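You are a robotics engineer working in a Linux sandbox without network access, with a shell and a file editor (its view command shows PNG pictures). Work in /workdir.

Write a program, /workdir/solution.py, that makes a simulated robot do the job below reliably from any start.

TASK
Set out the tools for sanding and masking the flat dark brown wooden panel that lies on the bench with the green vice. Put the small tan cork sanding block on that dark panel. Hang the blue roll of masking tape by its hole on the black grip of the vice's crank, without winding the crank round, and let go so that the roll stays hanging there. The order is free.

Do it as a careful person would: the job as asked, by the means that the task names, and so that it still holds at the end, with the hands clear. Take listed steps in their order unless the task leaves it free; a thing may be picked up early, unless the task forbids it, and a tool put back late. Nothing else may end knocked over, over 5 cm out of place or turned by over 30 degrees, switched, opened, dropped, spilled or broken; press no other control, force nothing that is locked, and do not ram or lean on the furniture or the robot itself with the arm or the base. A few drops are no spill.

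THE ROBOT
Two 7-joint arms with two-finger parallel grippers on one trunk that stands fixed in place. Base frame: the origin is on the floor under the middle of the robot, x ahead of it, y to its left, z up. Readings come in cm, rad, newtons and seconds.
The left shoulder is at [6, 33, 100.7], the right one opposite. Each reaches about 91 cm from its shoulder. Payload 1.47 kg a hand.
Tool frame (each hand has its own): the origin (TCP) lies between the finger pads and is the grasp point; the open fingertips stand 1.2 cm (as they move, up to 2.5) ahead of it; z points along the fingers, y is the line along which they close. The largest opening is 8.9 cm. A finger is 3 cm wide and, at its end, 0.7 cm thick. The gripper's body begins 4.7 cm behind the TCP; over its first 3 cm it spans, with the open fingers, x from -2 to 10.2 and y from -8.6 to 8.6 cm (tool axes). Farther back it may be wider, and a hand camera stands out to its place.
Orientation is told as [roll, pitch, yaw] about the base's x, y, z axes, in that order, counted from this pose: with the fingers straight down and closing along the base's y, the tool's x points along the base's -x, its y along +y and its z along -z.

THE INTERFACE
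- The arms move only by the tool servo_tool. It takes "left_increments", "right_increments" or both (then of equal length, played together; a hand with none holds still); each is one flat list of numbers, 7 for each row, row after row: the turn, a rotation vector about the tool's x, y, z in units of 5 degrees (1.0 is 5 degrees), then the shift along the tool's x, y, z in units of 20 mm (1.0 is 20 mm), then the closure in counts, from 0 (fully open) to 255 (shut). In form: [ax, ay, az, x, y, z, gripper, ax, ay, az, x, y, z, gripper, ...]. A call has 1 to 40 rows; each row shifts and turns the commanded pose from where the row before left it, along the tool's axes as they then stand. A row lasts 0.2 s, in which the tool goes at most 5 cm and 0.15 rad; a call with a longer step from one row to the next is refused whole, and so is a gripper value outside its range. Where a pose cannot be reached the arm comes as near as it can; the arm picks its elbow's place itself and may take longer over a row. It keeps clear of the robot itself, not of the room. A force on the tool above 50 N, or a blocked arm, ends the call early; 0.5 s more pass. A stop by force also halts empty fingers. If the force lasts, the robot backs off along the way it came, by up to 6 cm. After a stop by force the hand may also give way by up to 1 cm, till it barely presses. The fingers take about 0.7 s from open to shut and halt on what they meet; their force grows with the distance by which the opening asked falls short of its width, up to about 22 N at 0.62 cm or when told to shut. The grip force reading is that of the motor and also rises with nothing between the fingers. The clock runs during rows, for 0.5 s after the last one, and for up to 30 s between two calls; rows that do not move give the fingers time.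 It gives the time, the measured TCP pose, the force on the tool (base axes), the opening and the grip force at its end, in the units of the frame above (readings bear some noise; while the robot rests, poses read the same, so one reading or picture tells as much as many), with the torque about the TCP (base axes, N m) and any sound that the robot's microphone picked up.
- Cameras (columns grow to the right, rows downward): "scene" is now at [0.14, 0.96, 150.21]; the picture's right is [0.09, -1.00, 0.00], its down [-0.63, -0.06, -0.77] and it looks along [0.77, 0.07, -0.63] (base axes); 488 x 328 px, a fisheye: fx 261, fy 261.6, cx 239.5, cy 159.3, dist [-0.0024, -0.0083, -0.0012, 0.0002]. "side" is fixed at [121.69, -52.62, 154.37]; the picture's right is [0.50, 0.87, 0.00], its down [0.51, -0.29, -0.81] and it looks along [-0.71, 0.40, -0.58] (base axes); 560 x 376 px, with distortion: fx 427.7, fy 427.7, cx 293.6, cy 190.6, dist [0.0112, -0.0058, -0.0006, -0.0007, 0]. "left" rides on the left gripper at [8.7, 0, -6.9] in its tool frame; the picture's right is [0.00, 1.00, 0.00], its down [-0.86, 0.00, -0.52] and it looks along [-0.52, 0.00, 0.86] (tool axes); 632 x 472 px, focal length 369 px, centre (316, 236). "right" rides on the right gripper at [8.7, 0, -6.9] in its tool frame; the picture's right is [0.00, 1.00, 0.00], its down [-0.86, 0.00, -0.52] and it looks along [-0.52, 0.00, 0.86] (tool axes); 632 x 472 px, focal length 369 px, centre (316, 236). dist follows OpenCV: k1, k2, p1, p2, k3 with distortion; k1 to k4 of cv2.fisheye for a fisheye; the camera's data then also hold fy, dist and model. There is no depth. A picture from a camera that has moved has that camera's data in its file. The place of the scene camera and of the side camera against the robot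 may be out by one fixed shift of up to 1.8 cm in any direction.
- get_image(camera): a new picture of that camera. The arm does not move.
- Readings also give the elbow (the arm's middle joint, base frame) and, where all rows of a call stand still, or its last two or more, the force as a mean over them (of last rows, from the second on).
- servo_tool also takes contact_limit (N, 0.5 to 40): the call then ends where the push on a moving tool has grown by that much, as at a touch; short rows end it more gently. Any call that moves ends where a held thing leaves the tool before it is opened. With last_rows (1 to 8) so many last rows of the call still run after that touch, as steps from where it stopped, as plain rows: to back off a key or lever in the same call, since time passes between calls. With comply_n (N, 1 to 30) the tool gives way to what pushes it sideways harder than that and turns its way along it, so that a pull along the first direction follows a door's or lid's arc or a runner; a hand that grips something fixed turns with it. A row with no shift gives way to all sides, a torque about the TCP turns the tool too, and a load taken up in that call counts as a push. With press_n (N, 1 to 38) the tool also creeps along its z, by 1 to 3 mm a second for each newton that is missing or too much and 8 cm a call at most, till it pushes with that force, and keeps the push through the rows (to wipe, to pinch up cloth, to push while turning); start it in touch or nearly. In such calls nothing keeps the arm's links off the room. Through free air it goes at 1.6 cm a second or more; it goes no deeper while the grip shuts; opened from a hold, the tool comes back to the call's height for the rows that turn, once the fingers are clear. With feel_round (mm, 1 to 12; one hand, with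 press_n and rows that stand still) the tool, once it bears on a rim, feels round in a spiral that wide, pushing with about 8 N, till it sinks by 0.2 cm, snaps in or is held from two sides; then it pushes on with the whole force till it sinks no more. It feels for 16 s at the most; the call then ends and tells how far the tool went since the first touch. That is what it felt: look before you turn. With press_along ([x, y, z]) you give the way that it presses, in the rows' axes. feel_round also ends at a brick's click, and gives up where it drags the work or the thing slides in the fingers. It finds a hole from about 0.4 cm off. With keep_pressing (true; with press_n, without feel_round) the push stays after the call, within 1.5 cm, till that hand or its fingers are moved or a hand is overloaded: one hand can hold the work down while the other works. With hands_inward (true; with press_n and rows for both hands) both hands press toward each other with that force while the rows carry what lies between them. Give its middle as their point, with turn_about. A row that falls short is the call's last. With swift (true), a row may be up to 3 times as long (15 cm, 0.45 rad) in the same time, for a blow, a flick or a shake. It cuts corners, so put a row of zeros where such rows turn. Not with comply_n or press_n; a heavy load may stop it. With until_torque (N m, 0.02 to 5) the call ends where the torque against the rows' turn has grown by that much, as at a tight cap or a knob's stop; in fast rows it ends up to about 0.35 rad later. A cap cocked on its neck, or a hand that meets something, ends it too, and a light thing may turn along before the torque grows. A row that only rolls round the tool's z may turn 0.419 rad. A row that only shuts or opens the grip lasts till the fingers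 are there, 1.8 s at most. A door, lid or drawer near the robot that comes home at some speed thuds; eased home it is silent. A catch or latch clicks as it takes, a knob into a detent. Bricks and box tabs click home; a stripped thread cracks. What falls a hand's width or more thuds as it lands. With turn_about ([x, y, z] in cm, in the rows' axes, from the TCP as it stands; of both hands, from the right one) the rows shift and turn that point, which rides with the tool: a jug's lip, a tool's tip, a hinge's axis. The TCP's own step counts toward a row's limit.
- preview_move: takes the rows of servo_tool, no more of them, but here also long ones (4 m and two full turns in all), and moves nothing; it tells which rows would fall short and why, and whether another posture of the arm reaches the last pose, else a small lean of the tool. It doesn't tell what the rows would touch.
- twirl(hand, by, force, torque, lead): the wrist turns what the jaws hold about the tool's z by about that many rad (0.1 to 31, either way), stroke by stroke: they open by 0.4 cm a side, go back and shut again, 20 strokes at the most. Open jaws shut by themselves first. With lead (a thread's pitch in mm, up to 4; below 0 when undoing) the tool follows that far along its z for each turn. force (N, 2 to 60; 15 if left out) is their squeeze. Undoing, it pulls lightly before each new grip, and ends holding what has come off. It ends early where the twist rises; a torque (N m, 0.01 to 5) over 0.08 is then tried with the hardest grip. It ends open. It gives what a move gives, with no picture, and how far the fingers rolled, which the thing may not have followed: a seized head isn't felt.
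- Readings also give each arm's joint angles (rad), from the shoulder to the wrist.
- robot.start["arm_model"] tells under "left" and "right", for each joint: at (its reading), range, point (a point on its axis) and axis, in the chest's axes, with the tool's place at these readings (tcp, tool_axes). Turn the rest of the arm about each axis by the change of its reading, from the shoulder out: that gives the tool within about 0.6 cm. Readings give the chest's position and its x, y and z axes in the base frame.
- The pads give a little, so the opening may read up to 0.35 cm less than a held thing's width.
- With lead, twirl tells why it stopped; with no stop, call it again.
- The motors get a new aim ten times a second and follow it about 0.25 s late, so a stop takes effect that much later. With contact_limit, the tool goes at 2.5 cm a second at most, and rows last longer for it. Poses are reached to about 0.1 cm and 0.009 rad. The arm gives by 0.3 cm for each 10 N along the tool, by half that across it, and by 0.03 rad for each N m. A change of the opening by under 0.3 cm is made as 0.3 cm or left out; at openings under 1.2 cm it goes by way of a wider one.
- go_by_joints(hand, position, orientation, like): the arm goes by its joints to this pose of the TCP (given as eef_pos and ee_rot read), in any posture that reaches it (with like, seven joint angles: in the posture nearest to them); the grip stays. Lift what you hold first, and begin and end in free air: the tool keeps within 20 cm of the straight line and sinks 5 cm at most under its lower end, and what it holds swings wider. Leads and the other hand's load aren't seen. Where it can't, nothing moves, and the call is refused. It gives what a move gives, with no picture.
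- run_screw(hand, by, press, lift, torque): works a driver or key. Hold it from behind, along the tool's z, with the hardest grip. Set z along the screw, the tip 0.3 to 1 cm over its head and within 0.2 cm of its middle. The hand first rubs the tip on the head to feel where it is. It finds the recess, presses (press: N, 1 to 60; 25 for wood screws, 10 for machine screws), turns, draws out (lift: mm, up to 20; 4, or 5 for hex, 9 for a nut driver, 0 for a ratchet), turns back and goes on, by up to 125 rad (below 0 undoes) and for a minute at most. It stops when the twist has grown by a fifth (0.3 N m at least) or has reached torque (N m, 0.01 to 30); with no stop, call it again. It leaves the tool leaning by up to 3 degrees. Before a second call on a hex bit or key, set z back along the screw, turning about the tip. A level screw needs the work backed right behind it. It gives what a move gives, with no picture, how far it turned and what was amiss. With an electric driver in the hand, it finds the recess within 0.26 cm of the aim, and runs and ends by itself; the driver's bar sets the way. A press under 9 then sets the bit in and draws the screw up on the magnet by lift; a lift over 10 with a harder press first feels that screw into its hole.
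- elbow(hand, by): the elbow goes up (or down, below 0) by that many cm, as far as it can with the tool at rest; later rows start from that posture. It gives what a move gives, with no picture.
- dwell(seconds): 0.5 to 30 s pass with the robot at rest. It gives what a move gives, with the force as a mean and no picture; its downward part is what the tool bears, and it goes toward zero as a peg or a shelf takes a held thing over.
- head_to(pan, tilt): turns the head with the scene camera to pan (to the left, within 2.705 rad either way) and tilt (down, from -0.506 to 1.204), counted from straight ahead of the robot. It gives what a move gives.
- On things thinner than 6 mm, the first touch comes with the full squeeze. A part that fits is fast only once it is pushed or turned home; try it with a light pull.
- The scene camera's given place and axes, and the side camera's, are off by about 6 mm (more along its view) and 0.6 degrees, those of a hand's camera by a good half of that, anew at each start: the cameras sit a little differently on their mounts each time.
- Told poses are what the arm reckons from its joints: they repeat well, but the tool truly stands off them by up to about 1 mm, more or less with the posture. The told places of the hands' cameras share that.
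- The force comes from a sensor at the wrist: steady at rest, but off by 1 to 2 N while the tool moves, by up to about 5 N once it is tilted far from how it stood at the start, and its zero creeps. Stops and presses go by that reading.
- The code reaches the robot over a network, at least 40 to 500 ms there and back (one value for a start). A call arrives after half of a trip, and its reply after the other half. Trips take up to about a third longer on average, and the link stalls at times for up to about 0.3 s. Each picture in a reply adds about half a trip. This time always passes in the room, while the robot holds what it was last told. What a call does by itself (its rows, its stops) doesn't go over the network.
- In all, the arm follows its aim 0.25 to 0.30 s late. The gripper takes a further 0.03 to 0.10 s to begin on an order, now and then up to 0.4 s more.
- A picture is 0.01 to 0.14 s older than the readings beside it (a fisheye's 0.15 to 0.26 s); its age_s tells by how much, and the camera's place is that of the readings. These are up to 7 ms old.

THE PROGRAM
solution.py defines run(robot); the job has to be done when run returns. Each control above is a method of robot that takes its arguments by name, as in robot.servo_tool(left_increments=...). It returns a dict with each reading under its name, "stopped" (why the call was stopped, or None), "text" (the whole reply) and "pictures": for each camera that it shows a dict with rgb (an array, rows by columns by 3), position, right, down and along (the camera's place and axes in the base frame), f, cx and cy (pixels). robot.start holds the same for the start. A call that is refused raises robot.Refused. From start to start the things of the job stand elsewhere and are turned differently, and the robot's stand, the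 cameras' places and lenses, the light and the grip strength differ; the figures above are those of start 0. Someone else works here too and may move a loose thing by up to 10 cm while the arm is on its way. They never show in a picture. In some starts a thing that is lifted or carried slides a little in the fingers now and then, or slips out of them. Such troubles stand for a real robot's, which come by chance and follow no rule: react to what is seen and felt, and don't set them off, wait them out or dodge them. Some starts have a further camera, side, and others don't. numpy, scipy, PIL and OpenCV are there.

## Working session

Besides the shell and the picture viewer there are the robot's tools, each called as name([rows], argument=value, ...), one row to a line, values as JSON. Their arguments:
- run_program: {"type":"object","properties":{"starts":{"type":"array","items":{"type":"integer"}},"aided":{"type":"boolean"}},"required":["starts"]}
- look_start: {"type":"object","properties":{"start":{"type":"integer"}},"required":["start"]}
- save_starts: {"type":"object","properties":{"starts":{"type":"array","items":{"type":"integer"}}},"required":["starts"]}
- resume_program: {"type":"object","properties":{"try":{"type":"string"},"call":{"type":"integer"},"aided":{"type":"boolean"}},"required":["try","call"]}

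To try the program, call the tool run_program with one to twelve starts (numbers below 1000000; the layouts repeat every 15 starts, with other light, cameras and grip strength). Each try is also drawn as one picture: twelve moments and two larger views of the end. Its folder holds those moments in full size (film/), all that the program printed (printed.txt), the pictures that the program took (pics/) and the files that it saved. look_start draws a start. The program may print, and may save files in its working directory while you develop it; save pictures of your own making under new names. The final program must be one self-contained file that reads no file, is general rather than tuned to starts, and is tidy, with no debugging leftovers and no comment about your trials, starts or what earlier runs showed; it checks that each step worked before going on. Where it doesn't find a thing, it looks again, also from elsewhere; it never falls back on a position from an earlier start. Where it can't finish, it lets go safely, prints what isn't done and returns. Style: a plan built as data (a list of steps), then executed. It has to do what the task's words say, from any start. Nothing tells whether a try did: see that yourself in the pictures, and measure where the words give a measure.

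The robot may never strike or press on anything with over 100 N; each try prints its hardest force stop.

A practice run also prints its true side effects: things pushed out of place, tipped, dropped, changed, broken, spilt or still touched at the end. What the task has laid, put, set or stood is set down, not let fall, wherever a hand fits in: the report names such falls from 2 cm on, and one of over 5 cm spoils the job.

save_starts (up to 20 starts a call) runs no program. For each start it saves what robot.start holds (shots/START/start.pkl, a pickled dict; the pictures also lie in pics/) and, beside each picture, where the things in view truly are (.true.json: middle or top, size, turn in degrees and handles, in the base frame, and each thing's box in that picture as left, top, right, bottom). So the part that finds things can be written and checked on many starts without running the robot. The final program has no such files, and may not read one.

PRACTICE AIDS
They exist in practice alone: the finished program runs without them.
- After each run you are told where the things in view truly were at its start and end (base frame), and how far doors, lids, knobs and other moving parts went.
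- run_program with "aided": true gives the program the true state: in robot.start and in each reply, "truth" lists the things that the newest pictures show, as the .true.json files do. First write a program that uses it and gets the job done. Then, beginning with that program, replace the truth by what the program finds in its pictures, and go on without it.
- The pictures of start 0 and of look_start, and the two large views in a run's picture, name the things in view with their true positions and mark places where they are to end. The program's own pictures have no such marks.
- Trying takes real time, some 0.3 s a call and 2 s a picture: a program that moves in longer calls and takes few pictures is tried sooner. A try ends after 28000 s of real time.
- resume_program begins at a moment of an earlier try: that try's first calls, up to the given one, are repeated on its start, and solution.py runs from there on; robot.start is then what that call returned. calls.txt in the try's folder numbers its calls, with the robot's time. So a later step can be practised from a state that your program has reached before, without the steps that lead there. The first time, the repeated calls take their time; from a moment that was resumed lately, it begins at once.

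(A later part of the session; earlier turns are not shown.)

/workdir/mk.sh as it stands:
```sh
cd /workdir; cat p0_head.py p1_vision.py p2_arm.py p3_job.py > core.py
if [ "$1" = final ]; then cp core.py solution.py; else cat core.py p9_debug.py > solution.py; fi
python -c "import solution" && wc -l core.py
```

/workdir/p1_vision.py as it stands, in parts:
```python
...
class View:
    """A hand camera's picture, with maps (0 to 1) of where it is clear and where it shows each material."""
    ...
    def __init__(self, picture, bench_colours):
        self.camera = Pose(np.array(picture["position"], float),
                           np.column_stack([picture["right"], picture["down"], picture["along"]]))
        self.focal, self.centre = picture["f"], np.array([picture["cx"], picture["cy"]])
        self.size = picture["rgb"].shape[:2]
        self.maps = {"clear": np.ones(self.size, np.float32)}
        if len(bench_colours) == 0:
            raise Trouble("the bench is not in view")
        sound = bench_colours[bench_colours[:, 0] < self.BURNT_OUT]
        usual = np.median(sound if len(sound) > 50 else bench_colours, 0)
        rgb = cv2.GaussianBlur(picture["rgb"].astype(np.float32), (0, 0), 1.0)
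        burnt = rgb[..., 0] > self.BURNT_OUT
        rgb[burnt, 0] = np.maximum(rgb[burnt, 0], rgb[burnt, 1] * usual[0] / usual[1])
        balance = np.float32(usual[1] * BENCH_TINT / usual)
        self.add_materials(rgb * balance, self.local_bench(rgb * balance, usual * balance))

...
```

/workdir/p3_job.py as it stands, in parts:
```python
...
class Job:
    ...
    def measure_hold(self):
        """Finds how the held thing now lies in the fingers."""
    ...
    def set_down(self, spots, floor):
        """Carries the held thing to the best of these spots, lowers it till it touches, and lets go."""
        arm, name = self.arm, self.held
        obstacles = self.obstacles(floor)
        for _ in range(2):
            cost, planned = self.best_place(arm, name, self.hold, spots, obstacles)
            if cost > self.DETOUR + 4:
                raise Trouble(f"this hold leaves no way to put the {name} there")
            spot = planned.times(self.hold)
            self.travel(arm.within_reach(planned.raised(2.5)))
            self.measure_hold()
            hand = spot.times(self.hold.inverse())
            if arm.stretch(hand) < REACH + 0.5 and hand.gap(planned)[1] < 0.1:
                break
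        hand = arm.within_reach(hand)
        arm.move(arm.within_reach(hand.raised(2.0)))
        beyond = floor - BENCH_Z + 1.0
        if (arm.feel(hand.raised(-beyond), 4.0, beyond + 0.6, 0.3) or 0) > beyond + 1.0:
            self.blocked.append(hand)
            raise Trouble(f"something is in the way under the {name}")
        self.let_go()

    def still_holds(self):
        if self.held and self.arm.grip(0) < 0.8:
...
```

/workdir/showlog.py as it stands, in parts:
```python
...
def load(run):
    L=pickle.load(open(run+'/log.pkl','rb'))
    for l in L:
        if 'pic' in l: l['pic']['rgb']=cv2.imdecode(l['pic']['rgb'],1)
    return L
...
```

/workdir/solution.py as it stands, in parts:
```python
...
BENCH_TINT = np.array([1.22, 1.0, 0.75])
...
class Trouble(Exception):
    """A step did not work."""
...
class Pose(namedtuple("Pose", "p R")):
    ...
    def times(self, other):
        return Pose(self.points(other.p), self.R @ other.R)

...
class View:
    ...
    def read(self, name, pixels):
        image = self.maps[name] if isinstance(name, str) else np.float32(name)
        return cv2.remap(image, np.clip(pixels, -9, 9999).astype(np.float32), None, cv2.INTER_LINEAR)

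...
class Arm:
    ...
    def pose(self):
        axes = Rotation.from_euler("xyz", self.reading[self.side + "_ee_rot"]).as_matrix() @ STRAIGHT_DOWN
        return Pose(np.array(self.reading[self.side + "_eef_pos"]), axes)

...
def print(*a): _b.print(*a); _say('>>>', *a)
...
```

View /workdir/runs/024_start234/film.png

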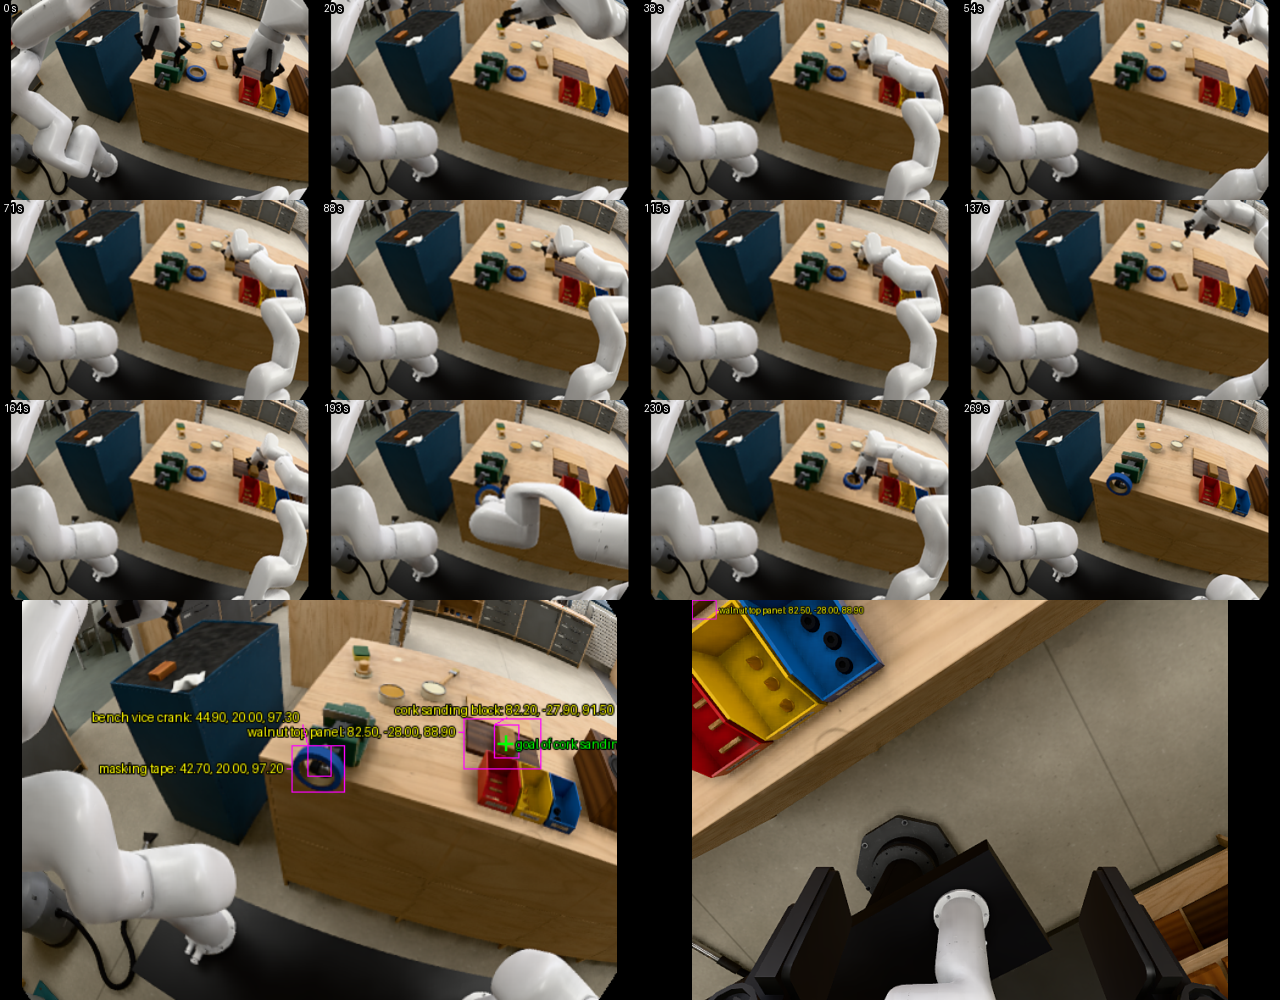

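```bash
cd /workdir && python - <<'EOF'
s=open('p3_job.py').read()
s=s.replace('''> beyond + 1.0:
            self.blocked.append(hand)
            raise Trouble(f"something is in the way under the {name}")
''','''> beyond + 1.0:
            self.measure_hold()
            if arm.pose.times(self.hold).p[2] > spot.p[2] + 0.7:
                self.blocked.append(hand)
                raise Trouble(f"something is in the way under the {name}")
''')
open('p3_job.py','w').write(s)
EOF
sh mk.sh; grep -c FAULT solution.py
```

```text
1224 core.py
0
```

run_program(starts=[240,241,242,243,244,245,246,247,248,249,250,251], aided=true)

```text
start 240: the program ran to its end; ended at 130 s after 65 calls; force stops 0; side effects: none; picture: runs/025_start240/film.png
truly, at the start (base frame, cm): cork sanding block middle [56.5, -15.2, 89.7], turned 141.0 degrees; walnut top panel middle [78.0, -39.1, 88.9], turned -90.0 degrees; masking tape middle [70.0, 0.6, 89.2], turned -54.0 degrees; bench vice crank middle [44.9, 15.0, 97.3], turned to 0.0 degrees (shut 0.0, open 2400.0); bench vice jaw middle [52.8, 15.0, 95.4], slid to 0.0 (shut 0.0, open 6.0); wooden dowel middle [53.5, -34.4, 88.7], turned -90.0 degrees; parts bin middle [57.5, -35.1, 91.6], turned -90.0 degrees; wooden dowel middle [57.0, -35.5, 88.7], turned -90.0 degrees; wooden dowel middle [60.5, -35.7, 88.7], turned -90.0 degrees; brass spike middle [53.5, -45.5, 89.5], turned -90.0 degrees; parts bin middle [57.5, -45.6, 91.6], turned -90.0 degrees; brass spike middle [57.0, -45.6, 89.5], turned -90.0 degrees
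truly, at the end (base frame, cm): cork sanding block middle [78.2, -39.1, 91.5], turned 90.0 degrees; walnut top panel middle [78.0, -39.1, 88.9], turned -90.0 degrees; masking tape middle [42.6, 15.0, 97.2], turned -90.0 degrees; rubber foot middle [53.5, -56.1, 88.8], turned -90.0 degrees; brass spike middle [53.5, -45.5, 89.5], turned -90.0 degrees; first woofer screw middle [68.3, -69.4, 104.3], slid to 0.0 (shut 0.0, open 1.4); parts bin middle [57.5, -56.1, 91.6], turned -90.0 degrees; parts bin middle [57.5, -45.6, 91.6], turned -90.0 degrees; brass spike middle [57.0, -45.6, 89.5], turned -90.0 degrees; rubber foot middle [57.0, -56.7, 88.8], turned -90.0 degrees
truly, parts that move: bench vice crank turns from 0 (shut) to 2400 (open) degrees: 0 at the start, 0 to 0 on the way, 0 at the end; bench vice jaw slides from 0 (shut) to 60 (open) mm: 0 at the start, 0 to 0 on the way, 0 at the end; first woofer screw slides from 0 (shut) to 14 (open) mm: 0 at the start, 0 to 0 on the way, 0 at the end
Done: get ready and find the vice
Done: put the cork block on the dark panel
Done: hang the roll of tape on the crank's grip
Done: take the hands clear

start 241: the program ran to its end; ended at 107 s after 65 calls; force stops 0; side effects: none; picture: runs/025_start241/film.png
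truly, at the start (base frame, cm): cork sanding block middle [79.8, -7.1, 89.7], turned -121.0 degrees; walnut top panel middle [77.4, -30.4, 88.9], turned 76.0 degrees; masking tape middle [59.7, -7.9, 89.2], turned 103.0 degrees; bench vice crank middle [44.9, 20.0, 97.3], turned to 0.0 degrees (shut 0.0, open 2400.0); bench vice jaw middle [52.8, 20.0, 95.4], slid to 0.0 (shut 0.0, open 6.0); wooden dowel middle [53.5, -26.6, 88.7], turned -90.0 degrees; parts bin middle [57.5, -27.3, 91.6], turned -90.0 degrees; wooden dowel middle [57.0, -27.7, 88.7], turned -90.0 degrees; wooden dowel middle [60.5, -27.9, 88.7], turned -90.0 degrees; brass spike middle [53.5, -37.7, 89.5], turned -90.0 degrees; parts bin middle [57.5, -37.8, 91.6], turned -90.0 degrees; brass spike middle [57.0, -37.8, 89.5], turned -90.0 degrees
truly, at the end (base frame, cm): cork sanding block middle [77.0, -30.1, 91.5], turned -104.0 degrees; walnut top panel middle [77.4, -30.4, 88.9], turned 76.0 degrees; masking tape middle [42.6, 20.0, 97.2], turned 89.0 degrees; first woofer screw middle [68.3, -64.4, 104.3], slid to 0.0 (shut 0.0, open 1.4); rubber foot middle [53.5, -48.3, 88.8], turned -90.0 degrees; parts bin middle [57.5, -48.3, 91.6], turned -90.0 degrees; rubber foot middle [57.0, -48.9, 88.8], turned -90.0 degrees; brass spike middle [53.5, -37.7, 89.5], turned -90.0 degrees; bench vice crank middle [44.9, 20.0, 97.3], turned to 0.0 degrees (shut 0.0, open 2400.0)
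truly, parts that move: bench vice crank turns from 0 (shut) to 2400 (open) degrees: 0 at the start, 0 to 0 on the way, 0 at the end; bench vice jaw slides from 0 (shut) to 60 (open) mm: 0 at the start, 0 to 0 on the way, 0 at the end; first woofer screw slides from 0 (shut) to 14 (open) mm: 0 at the start, 0 to 0 on the way, 0 at the end; fourth woofer screw slides from 0 (shut) to 14 (open) mm: 0 at the start, 0 to 0 on the way, 0 at the end
Done: get ready and find the vice
Done: put the cork block on the dark panel
Done: hang the roll of tape on the crank's grip
Done: take the hands clear

start 242: the program ran to its end; ended at 116 s after 76 calls; force stops 0; side effects: none; picture: runs/025_start242/film.png
truly, at the start (base frame, cm): cork sanding block middle [87.4, -14.3, 89.7], turned -67.0 degrees; walnut top panel middle [80.2, -37.7, 88.9], turned 87.0 degrees; masking tape middle [65.8, -13.9, 89.2], turned 20.0 degrees; bench vice crank middle [49.9, 10.0, 97.3], turned to 0.0 degrees (shut 0.0, open 2400.0); bench vice jaw middle [57.8, 10.0, 95.4], slid to 0.0 (shut 0.0, open 6.0); wooden dowel middle [58.5, -38.6, 88.7], turned -90.0 degrees; parts bin middle [62.5, -39.3, 91.6], turned -90.0 degrees
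truly, at the end (base frame, cm): cork sanding block middle [80.3, -37.8, 91.5], turned -94.0 degrees; walnut top panel middle [80.2, -37.7, 88.9], turned 87.0 degrees; masking tape middle [47.6, 10.0, 97.3], turned 91.0 degrees; brass spike middle [58.5, -49.7, 89.5], turned -90.0 degrees
truly, parts that move: bench vice crank turns from 0 (shut) to 2400 (open) degrees: 0 at the start, 0 to 0 on the way, 0 at the end; bench vice jaw slides from 0 (shut) to 60 (open) mm: 0 at the start, 0 to 0 on the way, 0 at the end
While trying to put the cork block on the dark panel: the block is no longer there
Done: get ready and find the vice
Done: put the cork block on the dark panel
Done: hang the roll of tape on the crank's grip
Done: take the hands clear

start 243: the program ran to its end; ended at 109 s after 65 calls; force stops 0; side effects: none; picture: runs/025_start243/film.png
truly, at the start (base frame, cm): cork sanding block middle [84.7, -14.6, 89.7], turned -124.0 degrees; walnut top panel middle [86.4, -44.7, 88.9], turned 93.0 degrees; masking tape middle [68.2, 2.0, 89.2], turned 87.0 degrees; bench vice crank middle [49.9, 15.0, 97.3], turned to 0.0 degrees (shut 0.0, open 2400.0); bench vice jaw middle [57.8, 15.0, 95.4], slid to 0.0 (shut 0.0, open 6.0); wooden dowel middle [58.5, -31.2, 88.7], turned -90.0 degrees; parts bin middle [62.5, -31.9, 91.6], turned -90.0 degrees; wooden dowel middle [62.0, -32.3, 88.7], turned -90.0 degrees; wooden dowel middle [65.5, -32.5, 88.7], turned -90.0 degrees; brass spike middle [58.5, -42.3, 89.5], turned -90.0 degrees; brass spike middle [62.0, -42.4, 89.5], turned -90.0 degrees; parts bin middle [62.5, -42.4, 91.6], turned -90.0 degrees
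truly, at the end (base frame, cm): cork sanding block middle [86.2, -44.8, 91.5], turned -88.0 degrees; walnut top panel middle [86.4, -44.7, 88.9], turned 93.0 degrees; masking tape middle [47.6, 15.0, 97.3], turned 91.0 degrees; rubber foot middle [58.5, -52.9, 88.8], turned -90.0 degrees
truly, parts that move: bench vice crank turns from 0 (shut) to 2400 (open) degrees: 0 at the start, 0 to 0 on the way, 0 at the end; bench vice jaw slides from 0 (shut) to 60 (open) mm: 0 at the start, 0 to 0 on the way, 0 at the end
Done: get ready and find the vice
Done: put the cork block on the dark panel
Done: hang the roll of tape on the crank's grip
Done: take the hands clear

start 244: the program ran to its end; ended at 136 s after 88 calls; force stops 0; side effects: none; picture: runs/025_start244/film.png
truly, at the start (base frame, cm): cork sanding block middle [65.8, -61.2, 89.7], turned 4.0 degrees; walnut top panel middle [32.5, -84.7, 88.9], turned -124.0 degrees; masking tape middle [52.2, -44.3, 89.2], turned -55.0 degrees; bench vice crank middle [49.4, -21.1, 97.3], turned to 0.0 degrees (shut 0.0, open 2400.0); wooden dowel middle [27.7, -55.1, 88.7], turned -135.0 degrees; parts bin middle [30.0, -58.4, 91.6], turned -135.0 degrees; wooden dowel middle [29.4, -58.3, 88.7], turned -135.0 degrees; bench vice jaw middle [55.0, -26.7, 95.4], slid to 0.0 (shut 0.0, open 6.0); wooden dowel middle [31.7, -60.9, 88.7], turned -135.0 degrees; parts bin middle [22.6, -65.8, 91.6], turned -135.0 degrees; brass spike middle [22.2, -65.5, 89.5], turned -135.0 degrees; brass spike middle [24.8, -67.8, 89.5], turned -135.0 degrees
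truly, at the end (base frame, cm): cork sanding block middle [32.6, -84.5, 91.5], turned 11.0 degrees; walnut top panel middle [32.5, -84.7, 88.9], turned -124.0 degrees; masking tape middle [47.7, -19.4, 97.2], turned -136.0 degrees; parts bin middle [30.0, -58.4, 91.6], turned -135.0 degrees; wooden dowel middle [27.7, -55.1, 88.7], turned -135.0 degrees; wooden dowel middle [29.4, -58.3, 88.7], turned -135.0 degrees; wooden dowel middle [31.7, -60.9, 88.7], turned -135.0 degrees; parts bin middle [22.6, -65.8, 91.6], turned -135.0 degrees; brass spike middle [24.8, -67.8, 89.5], turned -135.0 degrees; brass spike middle [22.2, -65.5, 89.5], turned -135.0 degrees; brass spike middle [19.8, -62.9, 89.5], turned -135.0 degrees
truly, parts that move: bench vice crank turns from 0 (shut) to 2400 (open) degrees: 0 at the start, 0 to 0 on the way, 0 at the end; bench vice jaw slides from 0 (shut) to 60 (open) mm: 0 at the start, 0 to 0 on the way, 0 at the end; first woofer screw slides from 0 (shut) to 14 (open) mm: 0 at the start, 0 to 0 on the way, 0 at the end; fourth woofer screw slides from 0 (shut) to 14 (open) mm: 0 at the start, 0 to 0 on the way, 0 at the end; second woofer screw slides from 0 (shut) to 14 (open) mm: 0 at the start, 0 to 0 on the way, 0 at the end
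While trying to put the cork block on the dark panel: stopped in row 6 (right hand): the held thing left the tool; the commanded pose is now the measured one
Done: get ready and find the vice
Done: put the cork block on the dark panel
Done: hang the roll of tape on the crank's grip
Done: take the hands clear

start 245: the program ran to its end; ended at 105 s after 60 calls; force stops 0; side effects: none; picture: runs/025_start245/film.png
truly, at the start (base frame, cm): cork sanding block middle [82.1, 2.7, 89.7], turned 79.0 degrees; walnut top panel middle [78.7, -16.8, 88.9], turned 96.0 degrees; masking tape middle [59.2, -3.6, 89.2], turned 62.0 degrees; bench vice crank middle [44.9, 20.0, 97.3], turned to 0.0 degrees (shut 0.0, open 2400.0); bench vice jaw middle [52.8, 20.0, 95.4], slid to 0.0 (shut 0.0, open 6.0); wooden dowel middle [53.5, -17.5, 88.7], turned -90.0 degrees; parts bin middle [57.5, -18.2, 91.6], turned -90.0 degrees; wooden dowel middle [57.0, -18.6, 88.7], turned -90.0 degrees; brass spike middle [53.5, -28.6, 89.5], turned -90.0 degrees; parts bin middle [57.5, -28.7, 91.6], turned -90.0 degrees; wooden dowel middle [60.5, -18.8, 88.7], turned -90.0 degrees; brass spike middle [57.0, -28.7, 89.5], turned -90.0 degrees; brass spike middle [60.5, -28.5, 89.5], turned -90.0 degrees; rubber foot middle [53.5, -39.2, 88.8], turned -90.0 degrees; parts bin middle [57.5, -39.2, 91.6], turned -90.0 degrees; rubber foot middle [57.0, -39.8, 88.8], turned -90.0 degrees
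truly, at the end (base frame, cm): cork sanding block middle [79.1, -17.0, 91.5], turned 36.0 degrees; walnut top panel middle [78.7, -16.8, 88.9], turned 96.0 degrees; masking tape middle [42.9, 20.0, 97.2], turned -95.0 degrees; first woofer screw middle [68.3, -64.4, 104.3], slid to 0.0 (shut 0.0, open 1.4); rubber foot middle [53.5, -39.2, 88.8], turned -90.0 degrees; bench vice crank middle [44.9, 20.0, 97.3], turned to 0.0 degrees (shut 0.0, open 2400.0)
truly, parts that move: bench vice crank turns from 0 (shut) to 2400 (open) degrees: 0 at the start, 0 to 0 on the way, 0 at the end; bench vice jaw slides from 0 (shut) to 60 (open) mm: 0 at the start, 0 to 0 on the way, 0 at the end; first woofer screw slides from 0 (shut) to 14 (open) mm: 0 at the start, 0 to 0 on the way, 0 at the end
Done: get ready and find the vice
Done: put the cork block on the dark panel
Done: hang the roll of tape on the crank's grip
Done: take the hands clear

start 246: the program ran to its end; ended at 123 s after 83 calls; force stops 0; side effects: none; picture: runs/025_start246/film.png
truly, at the start (base frame, cm): cork sanding block middle [76.1, 4.3, 89.7], turned -60.0 degrees; walnut top panel middle [80.8, -17.9, 88.9], turned 95.0 degrees; masking tape middle [60.5, -3.4, 89.2], turned 138.0 degrees; bench vice crank middle [44.9, 15.0, 97.3], turned to 0.0 degrees (shut 0.0, open 2400.0); bench vice jaw middle [52.8, 15.0, 95.4], slid to 0.0 (shut 0.0, open 6.0); wooden dowel middle [53.5, -18.5, 88.7], turned -90.0 degrees; parts bin middle [57.5, -19.2, 91.6], turned -90.0 degrees; wooden dowel middle [57.0, -19.6, 88.7], turned -90.0 degrees; brass spike middle [53.5, -29.6, 89.5], turned -90.0 degrees; wooden dowel middle [60.5, -19.8, 88.7], turned -90.0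 degrees; parts bin middle [57.5, -29.7, 91.6], turned -90.0 degrees; brass spike middle [57.0, -29.7, 89.5], turned -90.0 degrees; brass spike middle [60.5, -29.5, 89.5], turned -90.0 degrees; rubber foot middle [53.5, -40.2, 88.8], turned -90.0 degrees; parts bin middle [57.5, -40.2, 91.6], turned -90.0 degrees; rubber foot middle [57.0, -40.8, 88.8], turned -90.0 degrees
truly, at the end (base frame, cm): cork sanding block middle [80.6, -17.9, 91.5], turned -84.0 degrees; walnut top panel middle [80.8, -17.9, 88.9], turned 95.0 degrees; masking tape middle [42.7, 15.0, 97.2], turned 89.0 degrees; rubber foot middle [53.5, -40.2, 88.8], turned -90.0 degrees; parts bin middle [57.5, -40.2, 91.6], turned -90.0 degrees
truly, parts that move: bench vice crank turns from 0 (shut) to 2400 (open) degrees: 0 at the start, 0 to 0 on the way, 0 at the end; bench vice jaw slides from 0 (shut) to 60 (open) mm: 0 at the start, 0 to 0 on the way, 0 at the end
While trying to put the cork block on the dark panel: stopped in row 9 (right hand): the held thing left the tool; the commanded pose is now the measured one
Done: get ready and find the vice
Done: put the cork block on the dark panel
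Done: hang the roll of tape on the crank's grip
Done: take the hands clear

start 247: the program ran to its end; ended at 120 s after 76 calls; force stops 0; side effects: none; picture: runs/025_start247/film.png
truly, at the start (base frame, cm): cork sanding block middle [74.5, -4.4, 89.7], turned -86.0 degrees; walnut top panel middle [77.9, -48.7, 88.9], turned 77.0 degrees; masking tape middle [54.2, -11.2, 89.2], turned 93.0 degrees; bench vice crank middle [44.9, 15.0, 97.3], turned to 0.0 degrees (shut 0.0, open 2400.0); bench vice jaw middle [52.8, 15.0, 95.4], slid to 0.0 (shut 0.0, open 6.0); wooden dowel middle [53.5, -31.3, 88.7], turned -90.0 degrees; parts bin middle [57.5, -32.0, 91.6], turned -90.0 degrees; wooden dowel middle [57.0, -32.4, 88.7], turned -90.0 degrees; brass spike middle [53.5, -42.4, 89.5], turned -90.0 degrees; wooden dowel middle [60.5, -32.6, 88.7], turned -90.0 degrees; parts bin middle [57.5, -42.5, 91.6], turned -90.0 degrees; brass spike middle [57.0, -42.5, 89.5], turned -90.0 degrees
truly, at the end (base frame, cm): cork sanding block middle [77.8, -48.9, 91.5], turned -103.0 degrees; walnut top panel middle [77.9, -48.7, 88.9], turned 77.0 degrees; masking tape middle [42.6, 15.0, 97.3], turned 90.0 degrees; rubber foot middle [53.5, -53.0, 88.8], turned -90.0 degrees; first woofer screw middle [68.3, -69.4, 104.3], slid to 0.0 (shut 0.0, open 1.4); parts bin middle [57.5, -53.0, 91.6], turned -90.0 degrees; brass spike middle [53.5, -42.4, 89.5], turned -90.0 degrees; rubber foot middle [57.0, -53.6, 88.8], turned -90.0 degrees; parts bin middle [57.5, -42.5, 91.6], turned -90.0 degrees
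truly, parts that move: bench vice crank turns from 0 (shut) to 2400 (open) degrees: 0 at the start, 0 to 0 on the way, 0 at the end; bench vice jaw slides from 0 (shut) to 60 (open) mm: 0 at the start, 0 to 0 on the way, 0 at the end; first woofer screw slides from 0 (shut) to 14 (open) mm: 0 at the start, 0 to 0 on the way, 0 at the end; fourth woofer screw slides from 0 (shut) to 14 (open) mm: 0 at the start, 0 to 0 on the way, 0 at the end; second woofer screw slides from 0 (shut) to 14 (open) mm: 0 at the start, 0 to 0 on the way, 0 at the end
While trying to put the cork block on the dark panel: the block has moved
Done: get ready and find the vice
Done: put the cork block on the dark panel
Done: hang the roll of tape on the crank's grip
Done: take the hands clear

start 248: the program ran to its end; ended at 191 s after 120 calls; force stops 0; side effects: none; picture: runs/025_start248/film.png
truly, at the start (base frame, cm): cork sanding block middle [81.1, -23.8, 89.7], turned 94.0 degrees; walnut top panel middle [80.1, -47.0, 88.9], turned 93.0 degrees; masking tape middle [58.6, -14.6, 89.2], turned -41.0 degrees; bench vice crank middle [44.9, 10.0, 97.3], turned to 0.0 degrees (shut 0.0, open 2400.0); bench vice jaw middle [52.8, 10.0, 95.4], slid to 0.0 (shut 0.0, open 6.0); wooden dowel middle [53.5, -29.4, 88.7], turned -90.0 degrees; parts bin middle [57.5, -30.1, 91.6], turned -90.0 degrees; wooden dowel middle [57.0, -30.5, 88.7], turned -90.0 degrees; brass spike middle [53.5, -40.5, 89.5], turned -90.0 degrees; wooden dowel middle [60.5, -30.7, 88.7], turned -90.0 degrees; brass spike middle [57.0, -40.6, 89.5], turned -90.0 degrees; parts bin middle [57.5, -40.6, 91.6], turned -90.0 degrees; brass spike middle [60.5, -40.4, 89.5], turned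 -90.0 degrees; rubber foot middle [53.5, -51.1, 88.8], turned -90.0 degrees
truly, at the end (base frame, cm): cork sanding block middle [79.8, -46.9, 91.5], turned 94.0 degrees; walnut top panel middle [80.1, -47.0, 88.9], turned 93.0 degrees; masking tape middle [42.5, 10.0, 97.2], turned -90.0 degrees; rubber foot middle [53.5, -51.1, 88.8], turned -90.0 degrees; parts bin middle [57.5, -51.1, 91.6], turned -90.0 degrees; brass spike middle [53.5, -40.5, 89.5], turned -90.0 degrees; rubber foot middle [57.0, -51.7, 88.8], turned -90.0 degrees; parts bin middle [57.5, -40.6, 91.6], turned -90.0 degrees
truly, parts that move: bench vice crank turns from 0 (shut) to 2400 (open) degrees: 0 at the start, 0 to 0 on the way, 0 at the end; bench vice jaw slides from 0 (shut) to 60 (open) mm: 0 at the start, 0 to 0 on the way, 0 at the end; first woofer screw slides from 0 (shut) to 14 (open) mm: 0 at the start, 0 to 0 on the way, 0 at the end; fourth woofer screw slides from 0 (shut) to 14 (open) mm: 0 at the start, 0 to 0 on the way, 0 at the end
While trying to put the cork block on the dark panel: stopped in row 6 (right hand): the held thing left the tool; the commanded pose is now the measured one
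While trying to put the cork block on the dark panel: stopped in row 7 (right hand): the held thing left the tool; the commanded pose is now the measured one
While trying to put the cork block on the dark panel: stopped in row 9 (right hand): the held thing left the tool; the commanded pose is now the measured one
Done: get ready and find the vice
Done: put the cork block on the dark panel
Done: hang the roll of tape on the crank's grip
Done: take the hands clear

start 249: the program ran to its end; ended at 102 s after 65 calls; force stops 0; side effects: none; picture: runs/025_start249/film.png
truly, at the start (base frame, cm): cork sanding block middle [82.7, -7.0, 89.7], turned 106.0 degrees; walnut top panel middle [82.5, -28.0, 88.9], turned -90.0 degrees; masking tape middle [65.7, 6.5, 89.2], turned 142.0 degrees; bench vice crank middle [44.9, 20.0, 97.3], turned to 0.0 degrees (shut 0.0, open 2400.0); bench vice jaw middle [52.8, 20.0, 95.4], slid to 0.0 (shut 0.0, open 6.0); wooden dowel middle [58.0, -23.3, 88.7], turned -90.0 degrees; parts bin middle [62.0, -24.0, 91.6], turned -90.0 degrees; wooden dowel middle [61.5, -24.4, 88.7], turned -90.0 degrees; brass spike middle [58.0, -34.4, 89.5], turned -90.0 degrees; wooden dowel middle [65.0, -24.6, 88.7], turned -90.0 degrees; parts bin middle [62.0, -34.5, 91.6], turned -90.0 degrees; brass spike middle [61.5, -34.5, 89.5], turned -90.0 degrees
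truly, at the end (base frame, cm): cork sanding block middle [82.2, -27.9, 91.5], turned 90.0 degrees; walnut top panel middle [82.5, -28.0, 88.9], turned -90.0 degrees; masking tape middle [42.6, 20.0, 97.3], turned 89.0 degrees; first woofer screw middle [68.3, -64.4, 104.3], slid to 0.0 (shut 0.0, open 1.4); bench vice crank middle [44.9, 20.0, 97.3], turned to 0.0 degrees (shut 0.0, open 2400.0)
truly, parts that move: bench vice crank turns from 0 (shut) to 2400 (open) degrees: 0 at the start, 0 to 0 on the way, 0 at the end; bench vice jaw slides from 0 (shut) to 60 (open) mm: 0 at the start, 0 to 0 on the way, 0 at the end; fourth woofer screw slides from 0 (shut) to 14 (open) mm: 0 at the start, 0 to 0 on the way, 0 at the end; first woofer screw slides from 0 (shut) to 14 (open) mm: 0 at the start, 0 to 0 on the way, 0 at the end
Done: get ready and find the vice
Done: put the cork block on the dark panel
Done: hang the roll of tape on the crank's grip
Done: take the hands clear

start 250: the program ran to its end; ended at 115 s after 64 calls; force stops 0; side effects: none; picture: runs/025_start250/film.png
truly, at the start (base frame, cm): cork sanding block middle [93.1, -12.4, 89.7], turned 98.0 degrees; walnut top panel middle [77.1, -33.6, 88.9], turned 99.0 degrees; masking tape middle [68.8, -9.4, 89.2], turned -133.0 degrees; bench vice crank middle [44.9, 15.0, 97.3], turned to 0.0 degrees (shut 0.0, open 2400.0); wooden dowel middle [53.5, -23.7, 88.7], turned -90.0 degrees; parts bin middle [57.5, -24.4, 91.6], turned -90.0 degrees; wooden dowel middle [57.0, -24.8, 88.7], turned -90.0 degrees; brass spike middle [53.5, -34.8, 89.5], turned -90.0 degrees; bench vice jaw middle [52.8, 15.0, 95.4], slid to 0.0 (shut 0.0, open 6.0); parts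 bin middle [57.5, -34.9, 91.6], turned -90.0 degrees; brass spike middle [57.0, -34.9, 89.5], turned -90.0 degrees; wooden dowel middle [60.5, -25.0, 88.7], turned -90.0 degrees; brass spike middle [60.5, -34.7, 89.5], turned -90.0 degrees; rubber foot middle [53.5, -45.4, 88.8], turned -90.0 degrees; parts bin middle [57.5, -45.4, 91.6], turned -90.0 degrees; rubber foot middle [57.0, -46.0, 88.8], turned -90.0 degrees
truly, at the end (base frame, cm): cork sanding block middle [77.1, -33.3, 91.5], turned 24.0 degrees; walnut top panel middle [77.1, -33.6, 88.9], turned 99.0 degrees; masking tape middle [42.7, 15.0, 97.2], turned -91.0 degrees; rubber foot middle [53.5, -45.4, 88.8], turned -90.0 degrees; first woofer screw middle [68.3, -69.4, 104.3], slid to 0.0 (shut 0.0, open 1.4); parts bin middle [57.5, -45.4, 91.6], turned -90.0 degrees; rubber foot middle [57.0, -46.0, 88.8], turned -90.0 degrees
truly, parts that move: bench vice crank turns from 0 (shut) to 2400 (open) degrees: 0 at the start, 0 to 0 on the way, 0 at the end; bench vice jaw slides from 0 (shut) to 60 (open) mm: 0 at the start, 0 to 0 on the way, 0 at the end; first woofer screw slides from 0 (shut) to 14 (open) mm: 0 at the start, 0 to 0 on the way, 0 at the end
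Done: get ready and find the vice
Done: put the cork block on the dark panel
Done: hang the roll of tape on the crank's grip
Done: take the hands clear

start 251: the program ran to its end; ended at 101 s after 65 calls; force stops 0; side effects: none; picture: runs/025_start251/film.png
truly, at the start (base frame, cm): cork sanding block middle [82.1, -0.5, 89.7], turned -70.0 degrees; walnut top panel middle [84.7, -20.2, 88.9], turned -89.0 degrees; masking tape middle [65.3, -2.9, 89.2], turned 115.0 degrees; bench vice crank middle [49.9, 20.0, 97.3], turned to 0.0 degrees (shut 0.0, open 2400.0); bench vice jaw middle [57.8, 20.0, 95.4], slid to 0.0 (shut 0.0, open 6.0); wooden dowel middle [58.5, -18.5, 88.7], turned -90.0 degrees; parts bin middle [62.5, -19.2, 91.6], turned -90.0 degrees; wooden dowel middle [62.0, -19.6, 88.7], turned -90.0 degrees; brass spike middle [58.5, -29.6, 89.5], turned -90.0 degrees; wooden dowel middle [65.5, -19.8, 88.7], turned -90.0 degrees; parts bin middle [62.5, -29.7, 91.6], turned -90.0 degrees; brass spike middle [62.0, -29.7, 89.5], turned -90.0 degrees; brass spike middle [65.5, -29.5, 89.5], turned -90.0 degrees; rubber foot middle [58.5, -40.2, 88.8], turned -90.0 degrees
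truly, at the end (base frame, cm): cork sanding block middle [84.3, -19.9, 91.5], turned -90.0 degrees; walnut top panel middle [84.7, -20.2, 88.9], turned -89.0 degrees; masking tape middle [47.8, 20.0, 97.3], turned 91.0 degrees
truly, parts that move: bench vice crank turns from 0 (shut) to 2400 (open) degrees: 0 at the start, 0 to 0 on the way, 0 at the end; bench vice jaw slides from 0 (shut) to 60 (open) mm: 0 at the start, 0 to 0 on the way, 0 at the end
Done: get ready and find the vice
Done: put the cork block on the dark panel
Done: hang the roll of tape on the crank's grip
Done: take the hands clear
```

```bash
cd /workdir && python - <<'EOF'
s=open('p1_vision.py').read()
s=s.replace('''        if len(bench_colours) == 0:
            raise Trouble("the bench is not in view")
        sound = bench_colours[bench_colours[:, 0] < self.BURNT_OUT]
''','''        if len(bench_colours) == 0:
            bench_colours = np.array([160 * BENCH_TINT])
        sound = bench_colours[bench_colours[:, 0] < self.BURNT_OUT]
''')
open('p1_vision.py','w').write(s)
EOF
sh mk.sh final; awk 'length>120{print FILENAME": "FNR}' solution.py; grep -n -i "truth\|debug\|open(\|pickle\|FAULT\|start [0-9]\|trial\|earlier" solution.py; grep -n "#" solution.py; python -m pyflakes solution.py 2>&1 | head
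python - <<'EOF'
import re,ast,collections
src=open('/workdir/solution.py').read(); t=ast.parse(src)
names=[n.name for n in ast.walk(t) if isinstance(n,(ast.FunctionDef,ast.ClassDef))]
names+=[x.id for n in t.body if isinstance(n,ast.Assign) for tt in n.targets for x in ast.walk(tt) if isinstance(x,ast.Name)]
print('used once:',[n for n in names if len(re.findall(r'\b'+n+r'\b',src))<2])
import numpy as np,sys; sys.path.insert(0,'/workdir'); import solution as S,pickle
st=pickle.load(open('/workdir/shots/0/start.pkl','rb')); v=S.View(st['pictures']['right'],np.zeros((0,3))); print({k:(m.dtype.name,round(float(m.mean()),2)) for k,m in v.maps.items()})
EOF
cp solution.py final_candidate.py; md5sum solution.py
```

```text
1224 core.py
166:Shape = namedtuple("Shape", "colour hulls hole", defaults=[None])
1173:Goal = namedtuple("Goal", "words tries otherwise", defaults=[None])
1174:Step = namedtuple("Step", "goal action arguments", defaults=[()])
13:# The workshop's things.  The vice is measured from the middle of its crank's grip.
23:# The robot's arms and hands.
45:# ---------------------------------------------------------------- geometry
164:# ---------------------------------------------------------------- seeing
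452:# ---------------------------------------------------------------- moving
704:# ---------------------------------------------------------------- choosing grasps and places
771:# Where the roll's middle goes, counted from the grip's: towards the vice, to the left and up.
783:# ---------------------------------------------------------------- the job
805:    # Getting about.
836:    # Looking.
902:    # Choosing.
950:    # Putting down.
1023:# ---------------------------------------------------------------- the steps
1171:# ---------------------------------------------------------------- the plan
python3.13: No module named pyflakes
used once: []
{'clear': ('float32', 1.0), 'blue': ('float32', 0.02), 'green': ('float32', 0.04), 'dark': ('float32', 0.42), 'bright': ('float32', 0.09), 'block': ('float32', 0.3), 'cork': ('float32', 0.29), 'walnut': ('float32', 0.11), 'black': ('float32', 0.07), 'other': ('float32', 0.63)}
eb1b82a770f96c14259c983001baf30a  solution.py
```

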